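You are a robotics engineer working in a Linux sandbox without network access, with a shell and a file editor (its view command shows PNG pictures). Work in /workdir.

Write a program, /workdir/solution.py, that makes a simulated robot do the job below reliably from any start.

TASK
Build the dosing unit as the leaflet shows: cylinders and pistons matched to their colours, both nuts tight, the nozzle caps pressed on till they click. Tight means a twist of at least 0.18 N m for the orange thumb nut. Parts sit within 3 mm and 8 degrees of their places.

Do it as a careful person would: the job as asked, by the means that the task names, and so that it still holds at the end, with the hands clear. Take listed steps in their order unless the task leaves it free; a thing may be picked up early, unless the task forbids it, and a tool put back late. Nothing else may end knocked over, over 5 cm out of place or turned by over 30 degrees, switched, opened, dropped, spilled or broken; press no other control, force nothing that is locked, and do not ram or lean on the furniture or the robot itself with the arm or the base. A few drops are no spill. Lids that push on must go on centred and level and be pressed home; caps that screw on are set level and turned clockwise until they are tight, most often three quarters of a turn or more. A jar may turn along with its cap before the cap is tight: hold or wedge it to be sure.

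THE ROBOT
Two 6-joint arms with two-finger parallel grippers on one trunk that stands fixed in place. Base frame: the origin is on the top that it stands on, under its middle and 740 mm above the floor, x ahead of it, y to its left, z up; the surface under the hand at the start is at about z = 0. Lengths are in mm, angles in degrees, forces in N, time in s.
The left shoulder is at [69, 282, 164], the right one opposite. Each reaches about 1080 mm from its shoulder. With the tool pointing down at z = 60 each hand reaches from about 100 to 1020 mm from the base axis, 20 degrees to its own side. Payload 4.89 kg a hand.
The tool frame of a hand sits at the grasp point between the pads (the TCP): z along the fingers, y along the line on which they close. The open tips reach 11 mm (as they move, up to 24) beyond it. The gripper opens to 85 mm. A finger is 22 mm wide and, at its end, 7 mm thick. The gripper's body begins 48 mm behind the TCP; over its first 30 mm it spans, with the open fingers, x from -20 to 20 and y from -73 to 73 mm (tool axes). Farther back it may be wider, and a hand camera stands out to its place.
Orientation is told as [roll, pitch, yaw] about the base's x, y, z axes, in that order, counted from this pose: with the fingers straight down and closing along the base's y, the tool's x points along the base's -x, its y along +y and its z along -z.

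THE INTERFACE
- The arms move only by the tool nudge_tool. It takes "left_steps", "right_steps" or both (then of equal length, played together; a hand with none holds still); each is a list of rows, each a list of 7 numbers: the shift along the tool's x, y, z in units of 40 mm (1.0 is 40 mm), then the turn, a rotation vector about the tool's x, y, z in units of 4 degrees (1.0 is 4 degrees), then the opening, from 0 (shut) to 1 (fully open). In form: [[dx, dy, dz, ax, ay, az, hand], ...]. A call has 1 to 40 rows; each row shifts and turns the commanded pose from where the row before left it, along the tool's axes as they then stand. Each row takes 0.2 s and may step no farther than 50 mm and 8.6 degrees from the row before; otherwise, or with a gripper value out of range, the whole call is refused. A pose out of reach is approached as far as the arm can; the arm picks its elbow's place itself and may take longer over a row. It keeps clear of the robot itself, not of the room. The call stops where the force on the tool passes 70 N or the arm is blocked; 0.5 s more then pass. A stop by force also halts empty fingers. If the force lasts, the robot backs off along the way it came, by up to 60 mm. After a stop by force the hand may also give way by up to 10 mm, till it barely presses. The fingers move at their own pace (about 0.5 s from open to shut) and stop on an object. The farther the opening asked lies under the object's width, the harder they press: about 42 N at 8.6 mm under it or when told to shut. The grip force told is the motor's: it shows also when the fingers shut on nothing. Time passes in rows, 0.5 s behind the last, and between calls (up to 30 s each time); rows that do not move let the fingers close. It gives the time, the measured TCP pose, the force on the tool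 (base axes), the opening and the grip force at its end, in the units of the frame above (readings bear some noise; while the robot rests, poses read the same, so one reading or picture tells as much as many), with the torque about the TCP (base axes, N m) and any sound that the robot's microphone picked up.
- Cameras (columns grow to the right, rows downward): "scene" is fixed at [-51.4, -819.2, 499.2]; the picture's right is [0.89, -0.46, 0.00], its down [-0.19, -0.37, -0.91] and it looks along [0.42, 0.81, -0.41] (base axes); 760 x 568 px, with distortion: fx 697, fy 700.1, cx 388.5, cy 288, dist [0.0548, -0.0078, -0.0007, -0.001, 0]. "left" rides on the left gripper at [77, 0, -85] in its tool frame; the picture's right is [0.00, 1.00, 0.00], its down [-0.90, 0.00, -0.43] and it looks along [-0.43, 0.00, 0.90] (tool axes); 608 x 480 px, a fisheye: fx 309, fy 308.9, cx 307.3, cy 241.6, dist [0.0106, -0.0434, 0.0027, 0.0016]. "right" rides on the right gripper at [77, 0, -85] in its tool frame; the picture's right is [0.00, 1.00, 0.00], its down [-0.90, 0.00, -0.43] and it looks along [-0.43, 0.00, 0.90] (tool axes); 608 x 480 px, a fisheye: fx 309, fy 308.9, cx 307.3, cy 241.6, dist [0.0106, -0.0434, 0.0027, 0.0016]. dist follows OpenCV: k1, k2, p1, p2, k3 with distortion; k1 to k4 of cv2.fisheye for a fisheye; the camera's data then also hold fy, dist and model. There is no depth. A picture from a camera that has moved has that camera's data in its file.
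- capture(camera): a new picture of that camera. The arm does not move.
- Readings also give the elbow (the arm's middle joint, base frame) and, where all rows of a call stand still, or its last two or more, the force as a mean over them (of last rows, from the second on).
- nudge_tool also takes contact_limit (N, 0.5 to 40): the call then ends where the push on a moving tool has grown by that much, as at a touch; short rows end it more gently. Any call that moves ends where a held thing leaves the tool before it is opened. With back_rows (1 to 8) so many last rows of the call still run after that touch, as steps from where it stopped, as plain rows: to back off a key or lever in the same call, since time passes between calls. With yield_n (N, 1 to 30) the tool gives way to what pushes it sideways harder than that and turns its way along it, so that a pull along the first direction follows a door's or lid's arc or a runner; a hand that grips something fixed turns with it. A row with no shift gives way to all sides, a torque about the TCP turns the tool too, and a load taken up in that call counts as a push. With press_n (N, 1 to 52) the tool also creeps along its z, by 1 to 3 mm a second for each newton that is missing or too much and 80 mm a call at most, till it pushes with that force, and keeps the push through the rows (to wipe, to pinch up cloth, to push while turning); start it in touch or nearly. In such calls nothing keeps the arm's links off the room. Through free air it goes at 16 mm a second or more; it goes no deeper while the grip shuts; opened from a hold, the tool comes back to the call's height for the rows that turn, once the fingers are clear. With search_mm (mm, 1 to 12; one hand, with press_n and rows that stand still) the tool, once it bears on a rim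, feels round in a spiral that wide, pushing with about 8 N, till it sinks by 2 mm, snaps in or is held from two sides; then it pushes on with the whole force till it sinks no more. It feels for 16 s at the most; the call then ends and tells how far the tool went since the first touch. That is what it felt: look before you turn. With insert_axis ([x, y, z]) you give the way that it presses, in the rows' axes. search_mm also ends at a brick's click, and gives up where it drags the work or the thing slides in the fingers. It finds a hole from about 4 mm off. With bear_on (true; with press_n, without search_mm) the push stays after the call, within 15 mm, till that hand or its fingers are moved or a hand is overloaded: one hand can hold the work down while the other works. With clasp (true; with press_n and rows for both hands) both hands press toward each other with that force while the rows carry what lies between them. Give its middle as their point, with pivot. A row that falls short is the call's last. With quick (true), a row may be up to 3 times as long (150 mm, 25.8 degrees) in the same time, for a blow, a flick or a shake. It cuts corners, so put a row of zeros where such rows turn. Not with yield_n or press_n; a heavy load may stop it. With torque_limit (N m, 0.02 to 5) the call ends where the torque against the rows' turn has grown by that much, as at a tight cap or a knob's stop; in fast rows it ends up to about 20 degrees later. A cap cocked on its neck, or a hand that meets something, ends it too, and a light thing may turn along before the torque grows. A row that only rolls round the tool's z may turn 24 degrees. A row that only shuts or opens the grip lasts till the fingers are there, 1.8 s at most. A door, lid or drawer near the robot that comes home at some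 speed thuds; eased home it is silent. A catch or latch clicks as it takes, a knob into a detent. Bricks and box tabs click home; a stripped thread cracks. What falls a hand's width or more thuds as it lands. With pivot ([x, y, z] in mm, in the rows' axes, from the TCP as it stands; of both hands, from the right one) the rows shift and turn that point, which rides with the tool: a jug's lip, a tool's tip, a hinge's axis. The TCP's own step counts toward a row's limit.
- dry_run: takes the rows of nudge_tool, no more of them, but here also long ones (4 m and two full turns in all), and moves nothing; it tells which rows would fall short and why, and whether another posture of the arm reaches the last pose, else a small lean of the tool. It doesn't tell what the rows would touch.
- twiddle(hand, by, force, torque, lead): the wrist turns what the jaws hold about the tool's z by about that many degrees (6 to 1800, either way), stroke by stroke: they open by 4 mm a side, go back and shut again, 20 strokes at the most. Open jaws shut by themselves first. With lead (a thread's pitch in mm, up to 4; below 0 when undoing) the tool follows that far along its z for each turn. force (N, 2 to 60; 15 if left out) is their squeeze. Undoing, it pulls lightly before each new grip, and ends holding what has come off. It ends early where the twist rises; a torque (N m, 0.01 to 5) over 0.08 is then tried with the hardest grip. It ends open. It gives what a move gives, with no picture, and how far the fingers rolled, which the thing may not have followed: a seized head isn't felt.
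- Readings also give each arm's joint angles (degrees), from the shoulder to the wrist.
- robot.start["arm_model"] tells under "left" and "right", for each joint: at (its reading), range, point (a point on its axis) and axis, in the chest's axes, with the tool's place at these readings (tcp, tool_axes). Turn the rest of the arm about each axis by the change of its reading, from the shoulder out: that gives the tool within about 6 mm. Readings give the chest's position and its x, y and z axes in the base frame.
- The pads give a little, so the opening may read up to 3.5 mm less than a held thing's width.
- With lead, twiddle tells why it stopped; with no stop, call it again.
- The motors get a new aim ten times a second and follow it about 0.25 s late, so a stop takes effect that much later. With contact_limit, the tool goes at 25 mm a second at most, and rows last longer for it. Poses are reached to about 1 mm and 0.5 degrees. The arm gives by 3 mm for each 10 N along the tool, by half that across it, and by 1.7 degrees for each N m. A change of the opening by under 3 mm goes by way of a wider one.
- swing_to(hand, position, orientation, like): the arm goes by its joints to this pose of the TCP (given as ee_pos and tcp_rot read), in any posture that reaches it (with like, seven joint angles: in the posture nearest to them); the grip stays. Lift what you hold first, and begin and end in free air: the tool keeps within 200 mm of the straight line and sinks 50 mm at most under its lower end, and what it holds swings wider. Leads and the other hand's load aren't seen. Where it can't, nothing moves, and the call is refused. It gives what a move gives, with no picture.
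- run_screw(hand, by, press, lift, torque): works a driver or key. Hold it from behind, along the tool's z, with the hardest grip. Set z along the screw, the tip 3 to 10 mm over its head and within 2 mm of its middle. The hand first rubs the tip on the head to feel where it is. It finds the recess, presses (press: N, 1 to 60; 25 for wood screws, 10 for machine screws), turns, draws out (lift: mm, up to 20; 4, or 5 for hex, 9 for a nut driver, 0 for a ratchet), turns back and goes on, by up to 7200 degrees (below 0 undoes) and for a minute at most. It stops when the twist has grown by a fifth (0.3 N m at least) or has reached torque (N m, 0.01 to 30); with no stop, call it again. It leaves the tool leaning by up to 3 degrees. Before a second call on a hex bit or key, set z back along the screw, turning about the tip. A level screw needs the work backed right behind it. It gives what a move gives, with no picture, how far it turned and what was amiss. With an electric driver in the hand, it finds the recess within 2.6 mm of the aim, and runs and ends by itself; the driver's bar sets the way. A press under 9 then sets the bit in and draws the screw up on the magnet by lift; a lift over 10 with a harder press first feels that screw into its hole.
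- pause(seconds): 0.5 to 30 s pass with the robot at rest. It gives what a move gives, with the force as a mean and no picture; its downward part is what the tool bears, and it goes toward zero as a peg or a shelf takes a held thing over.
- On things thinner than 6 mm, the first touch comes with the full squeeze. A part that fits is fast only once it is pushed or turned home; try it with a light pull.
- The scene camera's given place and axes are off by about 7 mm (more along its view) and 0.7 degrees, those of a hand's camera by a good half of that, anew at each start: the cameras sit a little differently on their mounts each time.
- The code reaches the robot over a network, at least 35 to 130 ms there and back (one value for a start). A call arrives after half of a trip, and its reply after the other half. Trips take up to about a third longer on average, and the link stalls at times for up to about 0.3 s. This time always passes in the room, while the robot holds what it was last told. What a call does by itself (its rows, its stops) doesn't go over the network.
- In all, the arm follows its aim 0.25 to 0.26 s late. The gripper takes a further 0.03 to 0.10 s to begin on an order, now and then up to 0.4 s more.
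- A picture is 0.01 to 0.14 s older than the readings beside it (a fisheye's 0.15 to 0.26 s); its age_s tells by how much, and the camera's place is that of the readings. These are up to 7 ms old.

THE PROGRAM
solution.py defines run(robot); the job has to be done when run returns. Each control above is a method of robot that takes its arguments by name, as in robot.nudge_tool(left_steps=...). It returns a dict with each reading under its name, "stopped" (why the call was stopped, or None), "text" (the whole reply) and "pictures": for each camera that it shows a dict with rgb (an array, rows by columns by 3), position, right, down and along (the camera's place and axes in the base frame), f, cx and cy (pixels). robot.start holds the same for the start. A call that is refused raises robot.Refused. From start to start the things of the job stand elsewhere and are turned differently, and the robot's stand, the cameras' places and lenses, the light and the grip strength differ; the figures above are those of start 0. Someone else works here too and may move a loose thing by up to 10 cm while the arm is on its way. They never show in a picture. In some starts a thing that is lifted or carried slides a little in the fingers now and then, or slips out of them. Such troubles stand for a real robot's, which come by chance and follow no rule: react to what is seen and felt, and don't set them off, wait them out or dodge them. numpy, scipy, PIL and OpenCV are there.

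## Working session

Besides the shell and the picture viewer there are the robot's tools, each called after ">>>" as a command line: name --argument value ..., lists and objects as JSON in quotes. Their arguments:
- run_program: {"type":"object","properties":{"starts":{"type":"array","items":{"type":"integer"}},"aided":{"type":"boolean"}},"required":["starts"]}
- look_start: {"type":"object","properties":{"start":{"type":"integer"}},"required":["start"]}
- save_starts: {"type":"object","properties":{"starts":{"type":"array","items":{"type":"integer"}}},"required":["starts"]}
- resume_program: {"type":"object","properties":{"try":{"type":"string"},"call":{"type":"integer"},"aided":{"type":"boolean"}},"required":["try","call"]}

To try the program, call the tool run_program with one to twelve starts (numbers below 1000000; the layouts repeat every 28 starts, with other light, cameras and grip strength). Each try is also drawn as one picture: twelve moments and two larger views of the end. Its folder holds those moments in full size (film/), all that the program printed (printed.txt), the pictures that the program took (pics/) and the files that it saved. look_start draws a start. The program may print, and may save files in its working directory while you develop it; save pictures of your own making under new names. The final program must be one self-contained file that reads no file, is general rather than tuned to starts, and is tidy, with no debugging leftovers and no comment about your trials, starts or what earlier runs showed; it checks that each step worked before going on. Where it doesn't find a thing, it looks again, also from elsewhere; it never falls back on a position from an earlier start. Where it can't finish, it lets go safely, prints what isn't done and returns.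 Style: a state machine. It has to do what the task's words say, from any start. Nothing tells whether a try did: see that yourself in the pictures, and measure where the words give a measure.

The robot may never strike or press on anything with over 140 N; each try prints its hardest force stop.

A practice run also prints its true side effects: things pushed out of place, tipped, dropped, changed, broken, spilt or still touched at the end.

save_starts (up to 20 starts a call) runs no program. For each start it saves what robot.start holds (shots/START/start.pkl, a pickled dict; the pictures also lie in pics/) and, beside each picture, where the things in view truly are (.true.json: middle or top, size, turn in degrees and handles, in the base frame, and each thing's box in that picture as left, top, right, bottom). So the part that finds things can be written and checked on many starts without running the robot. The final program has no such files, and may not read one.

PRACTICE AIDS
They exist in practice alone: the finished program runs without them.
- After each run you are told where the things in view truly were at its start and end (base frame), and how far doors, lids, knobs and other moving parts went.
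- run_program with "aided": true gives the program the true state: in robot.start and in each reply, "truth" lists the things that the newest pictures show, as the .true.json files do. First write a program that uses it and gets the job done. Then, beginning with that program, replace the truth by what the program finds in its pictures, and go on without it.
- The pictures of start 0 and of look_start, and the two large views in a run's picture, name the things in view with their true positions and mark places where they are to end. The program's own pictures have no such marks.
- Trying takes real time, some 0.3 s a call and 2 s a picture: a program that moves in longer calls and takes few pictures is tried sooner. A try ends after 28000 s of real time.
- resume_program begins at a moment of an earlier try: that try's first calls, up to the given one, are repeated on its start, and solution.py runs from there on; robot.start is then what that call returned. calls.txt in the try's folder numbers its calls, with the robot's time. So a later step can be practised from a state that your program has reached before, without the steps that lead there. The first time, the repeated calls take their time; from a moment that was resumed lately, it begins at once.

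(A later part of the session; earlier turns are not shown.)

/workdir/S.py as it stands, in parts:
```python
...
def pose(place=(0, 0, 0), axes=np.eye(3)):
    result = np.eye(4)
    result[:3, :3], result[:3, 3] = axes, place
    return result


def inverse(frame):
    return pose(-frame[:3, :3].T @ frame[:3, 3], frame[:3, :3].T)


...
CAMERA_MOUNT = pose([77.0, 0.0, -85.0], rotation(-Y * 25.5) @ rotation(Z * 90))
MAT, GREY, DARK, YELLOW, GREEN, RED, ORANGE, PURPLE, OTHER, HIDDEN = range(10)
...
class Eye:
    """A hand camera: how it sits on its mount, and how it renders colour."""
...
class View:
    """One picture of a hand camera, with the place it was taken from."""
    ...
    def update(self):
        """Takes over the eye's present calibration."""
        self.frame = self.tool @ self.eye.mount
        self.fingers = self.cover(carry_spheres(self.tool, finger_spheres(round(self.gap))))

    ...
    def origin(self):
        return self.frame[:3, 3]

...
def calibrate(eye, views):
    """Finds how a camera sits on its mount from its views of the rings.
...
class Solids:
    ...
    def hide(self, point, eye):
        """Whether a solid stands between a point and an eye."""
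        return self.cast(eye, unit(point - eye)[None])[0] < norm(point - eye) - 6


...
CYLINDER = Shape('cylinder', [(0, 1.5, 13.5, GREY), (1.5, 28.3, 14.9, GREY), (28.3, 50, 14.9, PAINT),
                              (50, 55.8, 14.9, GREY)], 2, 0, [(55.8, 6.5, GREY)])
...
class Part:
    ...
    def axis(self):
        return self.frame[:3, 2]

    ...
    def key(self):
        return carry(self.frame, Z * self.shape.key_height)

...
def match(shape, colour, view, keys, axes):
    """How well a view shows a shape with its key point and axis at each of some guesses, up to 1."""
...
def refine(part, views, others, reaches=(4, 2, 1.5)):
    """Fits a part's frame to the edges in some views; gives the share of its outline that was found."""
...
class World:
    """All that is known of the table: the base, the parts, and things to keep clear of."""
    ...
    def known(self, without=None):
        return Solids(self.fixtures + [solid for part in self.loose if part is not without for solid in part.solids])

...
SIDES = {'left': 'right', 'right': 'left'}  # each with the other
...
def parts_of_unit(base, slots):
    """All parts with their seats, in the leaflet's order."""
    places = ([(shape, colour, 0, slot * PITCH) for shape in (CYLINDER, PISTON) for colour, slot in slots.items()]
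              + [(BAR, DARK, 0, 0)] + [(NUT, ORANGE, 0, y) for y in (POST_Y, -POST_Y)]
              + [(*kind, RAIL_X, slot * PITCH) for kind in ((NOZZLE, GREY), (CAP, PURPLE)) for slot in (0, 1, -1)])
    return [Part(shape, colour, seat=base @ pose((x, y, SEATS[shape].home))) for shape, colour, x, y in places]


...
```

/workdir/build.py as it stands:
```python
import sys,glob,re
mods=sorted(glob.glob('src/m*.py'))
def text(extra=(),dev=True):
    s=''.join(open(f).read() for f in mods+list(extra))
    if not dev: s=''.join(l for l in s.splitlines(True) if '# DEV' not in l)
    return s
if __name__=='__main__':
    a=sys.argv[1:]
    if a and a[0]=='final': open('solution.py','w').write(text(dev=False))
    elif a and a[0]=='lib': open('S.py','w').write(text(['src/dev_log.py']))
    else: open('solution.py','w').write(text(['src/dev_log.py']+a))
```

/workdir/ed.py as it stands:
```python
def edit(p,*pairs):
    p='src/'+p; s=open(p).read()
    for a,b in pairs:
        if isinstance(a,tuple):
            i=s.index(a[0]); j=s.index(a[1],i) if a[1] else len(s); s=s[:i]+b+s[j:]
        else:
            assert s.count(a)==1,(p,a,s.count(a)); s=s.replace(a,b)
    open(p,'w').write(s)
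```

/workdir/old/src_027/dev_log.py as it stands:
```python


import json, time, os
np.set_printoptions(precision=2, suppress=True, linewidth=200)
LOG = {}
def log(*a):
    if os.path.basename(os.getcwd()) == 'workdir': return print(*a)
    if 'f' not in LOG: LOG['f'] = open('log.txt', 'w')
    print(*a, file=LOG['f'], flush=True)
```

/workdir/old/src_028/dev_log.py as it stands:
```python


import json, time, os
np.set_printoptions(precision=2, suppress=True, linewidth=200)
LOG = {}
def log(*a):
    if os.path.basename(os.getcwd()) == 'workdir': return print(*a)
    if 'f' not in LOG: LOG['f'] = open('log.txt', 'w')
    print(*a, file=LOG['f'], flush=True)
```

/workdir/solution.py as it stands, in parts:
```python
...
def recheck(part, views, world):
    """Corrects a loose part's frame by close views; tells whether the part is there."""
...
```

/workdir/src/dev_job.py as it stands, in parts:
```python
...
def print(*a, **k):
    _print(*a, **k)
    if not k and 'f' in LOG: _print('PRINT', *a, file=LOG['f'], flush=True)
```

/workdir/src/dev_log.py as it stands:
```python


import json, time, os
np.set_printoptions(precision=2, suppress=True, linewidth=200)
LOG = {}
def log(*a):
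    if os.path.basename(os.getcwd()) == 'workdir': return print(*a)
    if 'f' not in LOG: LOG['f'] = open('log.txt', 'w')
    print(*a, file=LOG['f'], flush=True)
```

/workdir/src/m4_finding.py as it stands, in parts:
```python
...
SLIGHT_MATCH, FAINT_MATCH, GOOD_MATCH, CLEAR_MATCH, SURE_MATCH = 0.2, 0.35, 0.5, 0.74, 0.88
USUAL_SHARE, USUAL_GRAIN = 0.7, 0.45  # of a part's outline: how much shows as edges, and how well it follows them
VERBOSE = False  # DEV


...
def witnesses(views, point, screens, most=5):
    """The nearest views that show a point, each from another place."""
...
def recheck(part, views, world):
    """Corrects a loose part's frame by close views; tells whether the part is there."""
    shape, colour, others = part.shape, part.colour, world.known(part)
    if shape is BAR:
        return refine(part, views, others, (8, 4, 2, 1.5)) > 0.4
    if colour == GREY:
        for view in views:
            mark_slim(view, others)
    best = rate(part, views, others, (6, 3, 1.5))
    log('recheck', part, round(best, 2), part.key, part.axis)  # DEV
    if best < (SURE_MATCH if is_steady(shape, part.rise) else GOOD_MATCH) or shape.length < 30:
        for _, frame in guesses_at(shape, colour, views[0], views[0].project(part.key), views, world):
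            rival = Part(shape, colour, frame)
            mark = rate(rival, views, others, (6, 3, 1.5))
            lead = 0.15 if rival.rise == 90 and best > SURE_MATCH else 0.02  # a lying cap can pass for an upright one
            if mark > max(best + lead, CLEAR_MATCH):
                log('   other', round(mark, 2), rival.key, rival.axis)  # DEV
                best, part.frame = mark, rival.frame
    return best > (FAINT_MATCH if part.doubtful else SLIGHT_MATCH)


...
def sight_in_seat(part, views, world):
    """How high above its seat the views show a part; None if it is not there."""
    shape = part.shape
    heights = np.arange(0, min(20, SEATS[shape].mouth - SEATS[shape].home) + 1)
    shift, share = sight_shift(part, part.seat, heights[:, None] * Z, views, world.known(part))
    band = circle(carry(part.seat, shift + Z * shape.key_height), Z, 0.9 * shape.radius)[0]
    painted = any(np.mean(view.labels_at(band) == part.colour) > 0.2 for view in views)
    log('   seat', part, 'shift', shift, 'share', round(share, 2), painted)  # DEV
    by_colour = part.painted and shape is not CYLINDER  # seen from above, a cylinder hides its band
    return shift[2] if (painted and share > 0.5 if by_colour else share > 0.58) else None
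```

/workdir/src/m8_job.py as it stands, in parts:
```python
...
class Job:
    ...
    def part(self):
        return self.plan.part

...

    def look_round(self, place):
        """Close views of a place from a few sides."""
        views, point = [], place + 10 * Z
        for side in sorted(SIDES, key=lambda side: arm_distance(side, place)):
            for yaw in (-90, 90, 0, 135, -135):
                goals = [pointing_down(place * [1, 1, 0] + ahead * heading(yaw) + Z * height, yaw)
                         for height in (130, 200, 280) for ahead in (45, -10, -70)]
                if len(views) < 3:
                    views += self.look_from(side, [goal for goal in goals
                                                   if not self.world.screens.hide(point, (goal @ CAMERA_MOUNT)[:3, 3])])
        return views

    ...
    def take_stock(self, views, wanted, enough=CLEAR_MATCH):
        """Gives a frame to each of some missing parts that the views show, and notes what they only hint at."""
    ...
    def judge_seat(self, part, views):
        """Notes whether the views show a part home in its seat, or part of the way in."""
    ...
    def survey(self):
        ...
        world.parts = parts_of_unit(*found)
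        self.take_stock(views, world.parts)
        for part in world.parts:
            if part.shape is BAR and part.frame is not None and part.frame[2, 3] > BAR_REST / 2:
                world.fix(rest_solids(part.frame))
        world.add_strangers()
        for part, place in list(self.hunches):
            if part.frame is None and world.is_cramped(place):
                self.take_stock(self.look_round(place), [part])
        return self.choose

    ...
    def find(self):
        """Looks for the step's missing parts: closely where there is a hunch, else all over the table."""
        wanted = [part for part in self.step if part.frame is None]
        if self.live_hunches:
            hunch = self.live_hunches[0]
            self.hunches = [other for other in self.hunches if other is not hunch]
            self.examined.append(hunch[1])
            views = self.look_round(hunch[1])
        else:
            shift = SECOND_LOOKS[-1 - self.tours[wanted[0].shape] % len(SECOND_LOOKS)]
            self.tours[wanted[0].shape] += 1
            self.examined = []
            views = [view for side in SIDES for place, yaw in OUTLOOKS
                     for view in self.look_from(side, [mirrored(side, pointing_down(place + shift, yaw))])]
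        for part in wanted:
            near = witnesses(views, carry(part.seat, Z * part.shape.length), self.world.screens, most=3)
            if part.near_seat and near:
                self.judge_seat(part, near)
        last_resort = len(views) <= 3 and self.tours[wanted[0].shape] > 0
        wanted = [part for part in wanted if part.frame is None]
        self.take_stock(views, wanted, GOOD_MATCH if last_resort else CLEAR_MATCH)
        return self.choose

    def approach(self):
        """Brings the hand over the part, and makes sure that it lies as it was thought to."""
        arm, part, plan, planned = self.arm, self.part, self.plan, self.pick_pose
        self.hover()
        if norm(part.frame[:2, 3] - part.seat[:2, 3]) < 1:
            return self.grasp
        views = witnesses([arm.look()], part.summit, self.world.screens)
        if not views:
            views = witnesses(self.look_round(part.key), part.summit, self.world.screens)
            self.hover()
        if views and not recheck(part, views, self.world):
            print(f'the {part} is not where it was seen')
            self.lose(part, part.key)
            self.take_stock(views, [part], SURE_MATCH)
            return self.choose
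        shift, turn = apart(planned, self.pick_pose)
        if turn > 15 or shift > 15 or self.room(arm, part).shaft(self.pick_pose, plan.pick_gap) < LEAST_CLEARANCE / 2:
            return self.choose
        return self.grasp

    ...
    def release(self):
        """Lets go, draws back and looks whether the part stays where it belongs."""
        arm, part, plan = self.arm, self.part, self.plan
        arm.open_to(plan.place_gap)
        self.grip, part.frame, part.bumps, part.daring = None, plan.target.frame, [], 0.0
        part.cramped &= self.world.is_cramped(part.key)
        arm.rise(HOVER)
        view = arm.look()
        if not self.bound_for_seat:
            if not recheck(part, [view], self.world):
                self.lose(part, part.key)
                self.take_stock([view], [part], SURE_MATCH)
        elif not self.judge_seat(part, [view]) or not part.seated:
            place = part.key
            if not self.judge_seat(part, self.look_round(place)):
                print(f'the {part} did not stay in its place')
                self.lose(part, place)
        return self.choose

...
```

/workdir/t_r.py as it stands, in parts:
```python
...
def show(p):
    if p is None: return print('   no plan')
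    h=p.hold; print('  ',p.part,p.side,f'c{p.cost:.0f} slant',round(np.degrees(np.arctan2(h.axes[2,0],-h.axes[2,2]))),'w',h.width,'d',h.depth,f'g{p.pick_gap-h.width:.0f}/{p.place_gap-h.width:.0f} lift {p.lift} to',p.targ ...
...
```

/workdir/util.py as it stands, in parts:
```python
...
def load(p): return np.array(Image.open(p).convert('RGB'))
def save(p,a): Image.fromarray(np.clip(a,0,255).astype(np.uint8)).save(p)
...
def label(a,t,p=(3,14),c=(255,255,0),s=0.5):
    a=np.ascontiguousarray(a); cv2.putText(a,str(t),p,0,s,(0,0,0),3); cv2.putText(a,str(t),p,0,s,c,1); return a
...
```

```bash
cd /workdir && cat t_w.py | head -40; cat > t_fin.py <<'E'
"views and world of a run of the final build (no meta.jsonl): tool poses from the pictures' camera data"
import json,glob,os,sys,pickle
from util import *
import S
from S import *
def load_run(run):
    d=glob.glob('runs/*'+run)[-1]
    fs=sorted((f for f in glob.glob(d+'/pics/*.png') if not os.path.basename(f).startswith('000_')), key=lambda f:int(os.path.basename(f).split('_')[0]))
    caps=[int(l.split()[0]) for l in open(d+'/calls.txt') if l.strip().endswith('capture')]
    return dict(zip(caps,fs))
EYES={}
def fview(f,gap=85):
    side=f[:-4].split('_')[-1]; e=EYES.setdefault((os.path.dirname(f),side),Eye())
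    p=json.load(open(f[:-3]+'json')); p['rgb']=load(f)
    u,_,vt=np.linalg.svd(np.transpose([p['right'],p['down'],p['along']]))
    v=View(e,p,pose(p['position'],u@vt)@inverse(CAMERA_MOUNT),gap); v.rgb=p['rgb']; v.side=side; return v
def fworld(F):
    V=[fview(f) for c,f in list(F.items())[:22]]
    for side in SIDES:
        own=[v for v in V if v.side==side]; found=calibrate(own[0].eye,own)
    for v in V: v.update()
    w=World(found[0],V); w.parts=parts_of_unit(*found); return w,V
def montage(F,calls,k=.7,n=3):
    ims=[label(cv2.resize(load(F[c]),None,fx=k,fy=k),str(c),s=.5) for c in calls]
    while len(ims)%n: ims.append(ims[0]*0)
    save('v/p.png',np.vstack([np.hstack(ims[i:i+n]) for i in range(0,len(ims),n)]))
E
cat > /tmp/a.py <<'E'
from t_fin import *
F=load_run('4059'); w,V=fworld(F)
p=w.parts[[str(q) for q in w.parts].index('yellow cylinder')]
for c in (52,54,56,58):
    v=fview(F[c],44 if c==52 else 85); p.frame=pose((97,-21,0))
    m=match(CYLINDER,YELLOW,v,p.key[None],p.axis[None]); sh=refine(p,[v],w.known(p),(6,3,1.5))
    print(c,m,sh,p.key,'hidden summit',w.screens.hide(p.summit,v.origin),'key',w.screens.hide(p.key,v.origin))
for c,v in zip(F,V):
    p.frame=pose((97,-21,0)); print(c,v.origin.round(),match(CYLINDER,YELLOW,v,p.key[None],p.axis[None]).round(2),end='; ')
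E
timeout 500 python3 - < /tmp/a.py
```

```text
import S,sys,pickle,os
from S import *
import dv
from util import save,label
def world(run):
    V,U=dv.survey(S,run); found=U['right']; lg=S.log; S.log=lambda *a:None
    job=Job.__new__(Job); job.hunches=[]; job.examined=[]
    w=job.world=World(found[0],V); w.parts=parts_of_unit(*found); job.take_stock(V,w.parts)
    for part in w.parts:
        if part.shape is BAR and part.frame is not None and part.frame[2,3]>BAR_REST/2: w.fix(rest_solids(part.frame))
    w.add_strangers(); S.log=lg
    return job,w,V
def top(w,path):
    xs,ys=np.arange(860,-100,-1.5),np.arange(700,-800,-1.5); g=lattice(xs,ys,[0.]); im=np.zeros((len(g),3))+40
    for z in (3,10,20,35,60,90,130,180):
        for so,c in ((w.fixtures,(1,1,1)),(w.strangers,(1.5,.4,.4)),([s for p in w.parts for s in p.solids],(1.5,1.3,0))):
            for s in so:
                near=np.flatnonzero(norm(g[:,:2]-s[0][:2,3])<norm(s[1])+1)
                im[near[Solids([s]).distances(g[near]+z*Z)[0]<0]]=np.array(c)*(90+z*.8)
    save(path,np.clip(im,0,255).reshape(len(xs),len(ys),3).astype(np.uint8))
if __name__=='__main__':
    job,w,V=world(sys.argv[1]); top(w,'v/w.png')
    for s in w.strangers: print(s[0][:3,3].round(),s[1].round())
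    print(w.wall)
10 [  -0.36    0.31   -2.66   -0.07   -0.15   -0.    374.26 -110.06   -0.06    0.09] 0.17544363275440034
11 [  -0.6    -2.75   -2.97    0.15    0.23    0.07  374.94 -110.95    0.25    0.04] 0.19400628795280478
52 [0.1] 0.6439393939393939 [ 96.98 -21.42  39.15] hidden summit False key False
54 [0.47] 0.7973856209150327 [ 96.76 -21.17  39.15] hidden summit False key False
56 [0.42] 0.7320261437908496 [ 97.09 -21.49  39.15] hidden summit False key False
58 [0.37] 0.7712418300653595 [ 96.8  -21.14  39.15] hidden summit False key False
6 [252. 370. 418.] [0.34]; 8 [392. 340. 417.] [0.]; 10 [391. 109. 417.] [0.]; 12 [211.  90. 416.] [0.85]; 14 [249.  82. 417.] [0.81]; 16 [ 375. -184.  327.] [0.84]; 18 [ 375. -184.  237.] [0.84]; 20 [ 286. -108.  227.] [0.]; 22 [373. -30. 238.] [0.93]; 24 [ 184. -108.  226.] [0.]; 26 [ 216. -107.  417.] [0.77]; 29 [ 249. -372.  415.] [0.9]; 31 [ 389. -341.  415.] [0.]; 33 [ 390. -112.  415.] [0.]; 35 [209. -92. 416.] [0.68]; 37 [251. -81. 416.] [0.8]; 39 [380. -33. 324.] [0.8]; 41 [379. -31. 235.] [0.74]; 43 [ 289. -113.  225.] [0.]; 45 [ 381. -193.  235.] [0.69]; 47 [ 187. -113.  224.] [0.]; 49 [ 219. -113.  416.] [0.79]; 
```

```bash
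cd /workdir && python3 - <<'E'
from ed import edit
edit('m4_finding.py',
("""    return best > (FAINT_MATCH if part.doubtful else SLIGHT_MATCH)
""","""    if best > (FAINT_MATCH if part.doubtful else SLIGHT_MATCH):
        return True
    return shape is CYLINDER and refine(part, views, others) > CLEAR_SHARE  # from above, its band may not show
"""),
("""USUAL_SHARE, USUAL_GRAIN = 0.7, 0.45  # of a part's outline: how much shows as edges, and how well it follows them
""","""USUAL_SHARE, USUAL_GRAIN = 0.7, 0.45  # of a part's outline: how much shows as edges, and how well it follows them
CLEAR_SHARE = 0.58  # with so much of its outline found, a part is there
"""),
("""    by_colour = part.painted and shape is not CYLINDER  # seen from above, a cylinder hides its band
    return shift[2] if (painted and share > 0.5 if by_colour else share > 0.58) else None""",
"""    by_colour = part.painted and shape is not CYLINDER
    return shift[2] if (painted and share > 0.5 if by_colour else share > CLEAR_SHARE) else None"""))
edit('m8_job.py',
('''    def look_round(self, place):
        """Close views of a place from a few sides."""
        views, point = [], place + 10 * Z
''','''    def look_round(self, part, place):
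        """Close views of a place from a few sides: steep ones, except where a cylinder's band has to show."""
        views, point = [], place + 10 * Z
        aheads = (-10, -70, 45) if part.shape is CYLINDER else (45, -10, -70)
'''),
("for height in (130, 200, 280) for ahead in (45, -10, -70)]","for height in (130, 200, 280) for ahead in aheads]"),
("self.take_stock(self.look_round(place), [part])","self.take_stock(self.look_round(part, place), [part])"),
("views = self.look_round(hunch[1])","views = self.look_round(*hunch)"),
("witnesses(self.look_round(part.key), part.summit","witnesses(self.look_round(part, part.key), part.summit"),
("self.judge_seat(part, self.look_round(place))","self.judge_seat(part, self.look_round(part, place))"),
("""            print(f'the {part} is not where it was seen')
""","""            print(f'the {part} is not where it was seen')
            part.failures.append((plan.side, planned))
"""))
E
grep -n "look_round" src/*.py; python3 build.py lib; cat runs/028_start4056/calls.txt | awk '$1>130 && $1<200' | awk '{printf "%s:%s:%s ",$1,$2,substr($4,1,3)}'; echo; cat runs/028_start4056/printed.txt | tail -5
```

```text
src/m8_job.py:127:    def look_round(self, part, place):
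src/m8_job.py:236:                self.take_stock(self.look_round(part, place), [part])
src/m8_job.py:267:            views = self.look_round(*hunch)
src/m8_job.py:291:            views = witnesses(self.look_round(part, part.key), part.summit, self.world.screens)
src/m8_job.py:388:            if not self.judge_seat(part, self.look_round(part, place)):
131:269.9:cap 132:273.2:nud 133:273.3:cap 134:275.1:nud 135:277.5:nud 136:278.5:nud 137:279.5:nud 138:281.5:nud 139:285.4:nud 140:285.5:cap 141:287.4:nud 142:293.0:nud 143:294.0:nud 144:296.0:nud 145:296.1:cap 146:300.8:nud 147:305.7:nud 148:305.8:cap 149:307.7:nud 150:308.7:nud 151:311.1:nud 152:312.1:nud 153:314.1:nud 154:316.7:nud 155:316.8:cap 156:318.7:nud 157:319.7:nud 158:320.7:nud 159:325.2:nud 160:326.2:nud 161:328.3:nud 162:328.4:cap 163:331.9:nud 164:331.9:cap 165:333.9:nud 166:334.9:nud 167:335.9:nud 168:338.3:nud 169:339.8:nud 170:341.8:nud 171:345.1:nud 172:345.2:cap 173:347.1:nud 174:349.0:nud 175:349.1:cap 176:351.0:nud 177:353.2:nud 178:353.2:cap 179:355.2:nud 180:356.2:nud 181:357.2:nud 182:358.7:nud 183:358.8:cap 184:360.7:nud 185:361.8:nud 186:362.7:nud 187:363.7:nud 188:365.8:nud 189:365.9:cap 190:367.8:nud 191:368.8:nud 192:370.6:nud 193:370.7:cap 194:372.6:nud 195:373.6:nud 196:375.8:nud 197:375.8:cap 198:377.8:nud 199:378.8:nud 
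insert: the nut does not go into its place
The dosing unit is built.
```

```bash
cd /workdir && cat runs/028_start4056/calls.txt | awk '$1>=200 && $1<270' | awk '{printf "%s:%s:%s ",$1,$2,substr($4,1,3)}'; echo; python3 - <<'E'
from t_fin import *
F=load_run('4056')
montage(F,[c for c in F if 160<c<232][:12],k=.53,n=4)
E
```

```text
200:380.6:nud 201:380.7:cap 202:382.6:nud 203:383.6:nud 204:384.6:nud 205:386.4:nud 206:386.4:cap 207:388.4:nud 208:390.4:nud 209:393.7:nud 210:393.8:cap 211:395.7:nud 212:396.7:nud 213:398.1:nud 214:399.1:nud 215:401.1:nud 216:401.2:cap 217:405.9:nud 218:411.6:nud 219:411.7:cap 220:413.7:nud 221:416.1:nud 222:417.1:nud 223:418.1:nud 224:419.6:nud 225:421.6:nud 226:424.4:nud 227:424.5:cap 228:426.5:nud 229:427.5:nud 230:428.5:nud 231:430.8:nud 232:492.3:twi 233:494.1:nud 234:562.9:twi 235:564.7:nud 236:584.7:twi 237:585.7:nud 238:587.6:nud 239:587.7:cap 240:592.6:nud 241:597.5:nud 242:597.5:cap 243:599.5:nud 244:600.5:nud 245:602.9:nud 246:603.9:nud 247:604.9:nud 248:606.9:nud 249:610.4:nud 250:610.5:cap 251:612.5:nud 252:613.5:nud 253:615.8:nud 254:675.7:twi 255:677.5:nud 256:746.9:twi 257:748.7:nud 258:771.3:twi 259:772.3:nud 260:774.3:nud 261:774.4:cap 262:782.9:nud 263:787.7:nud 264:787.8:cap 265:789.8:nud 266:790.8:nud 267:793.2:nud 268:794.2:nud 269:796.2:nud 
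```

View /workdir/v/p.png

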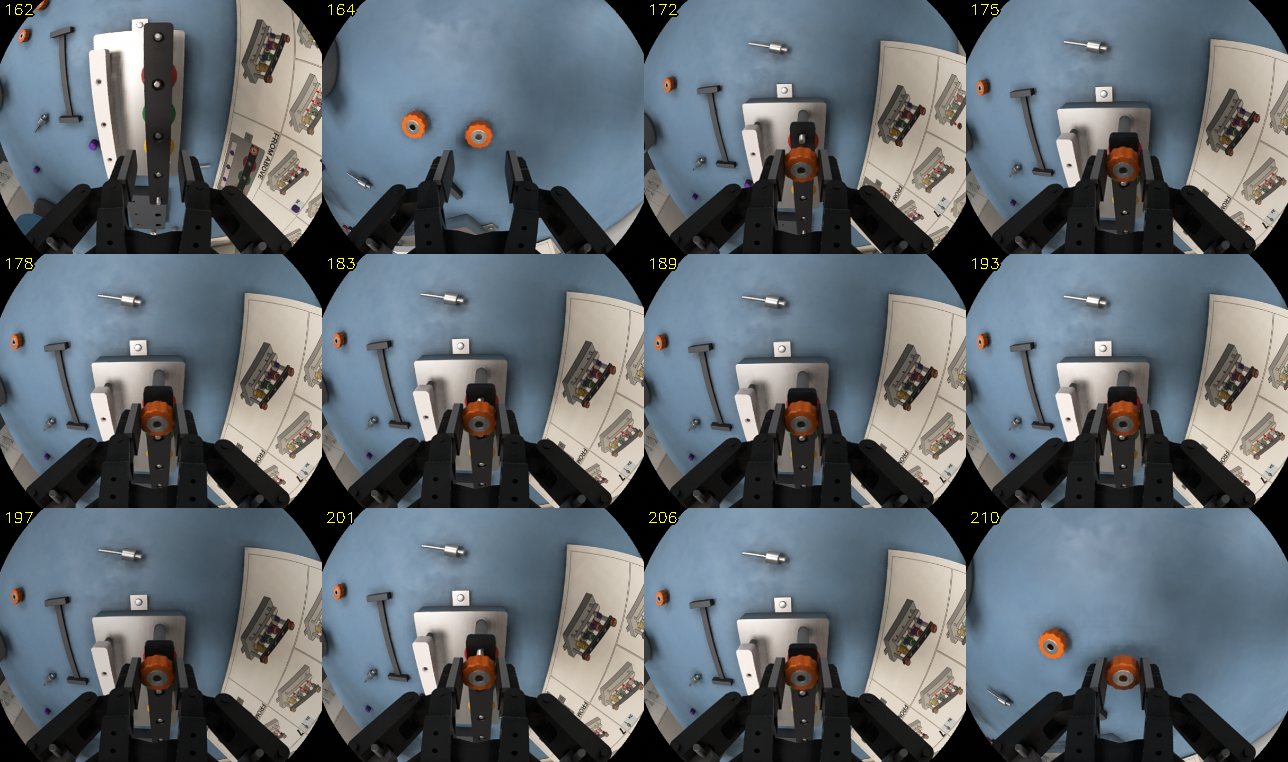

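```bash
cd /workdir && python3 build.py final && awk 'length>120{print FNR": "length}' solution.py; python3 -c "import ast;ast.parse(open('solution.py').read())"; rm -rf old/src_029 && cp -r src old/src_029 && md5sum solution.py; cat > /tmp/a.py <<'E'
from t_fin import *
S.log=lambda *a:None
F=load_run('4059'); w,V=fworld(F)
p=w.parts[[str(q) for q in w.parts].index('yellow cylinder')]
v=fview(F[52],44)
for at in ((97,-21,0),(99,-19,0),(120,-70,0),(140,10,0),(117,32,0),(133,-141,0),(60,-90,0)):
    p.frame=pose(at); print(at,recheck(p,[v],w),p.key.round(1))
E
timeout 500 python3 - < /tmp/a.py
```

```text
7b6a393b357f06aede011d3ab42a9f51  solution.py
(97, -21, 0) True [ 97.  -21.4  39.2]
(99, -19, 0) True [ 97.  -21.4  39.2]
(120, -70, 0) False [121.2 -70.2  39.2]
(140, 10, 0) False [139.2   9.7  39.2]
(117, 32, 0) False [116.4  27.2  39.2]
(133, -141, 0) False [ 136.1 -142.8   39.2]
(60, -90, 0) False [ 60.  -90.   39.2]
```

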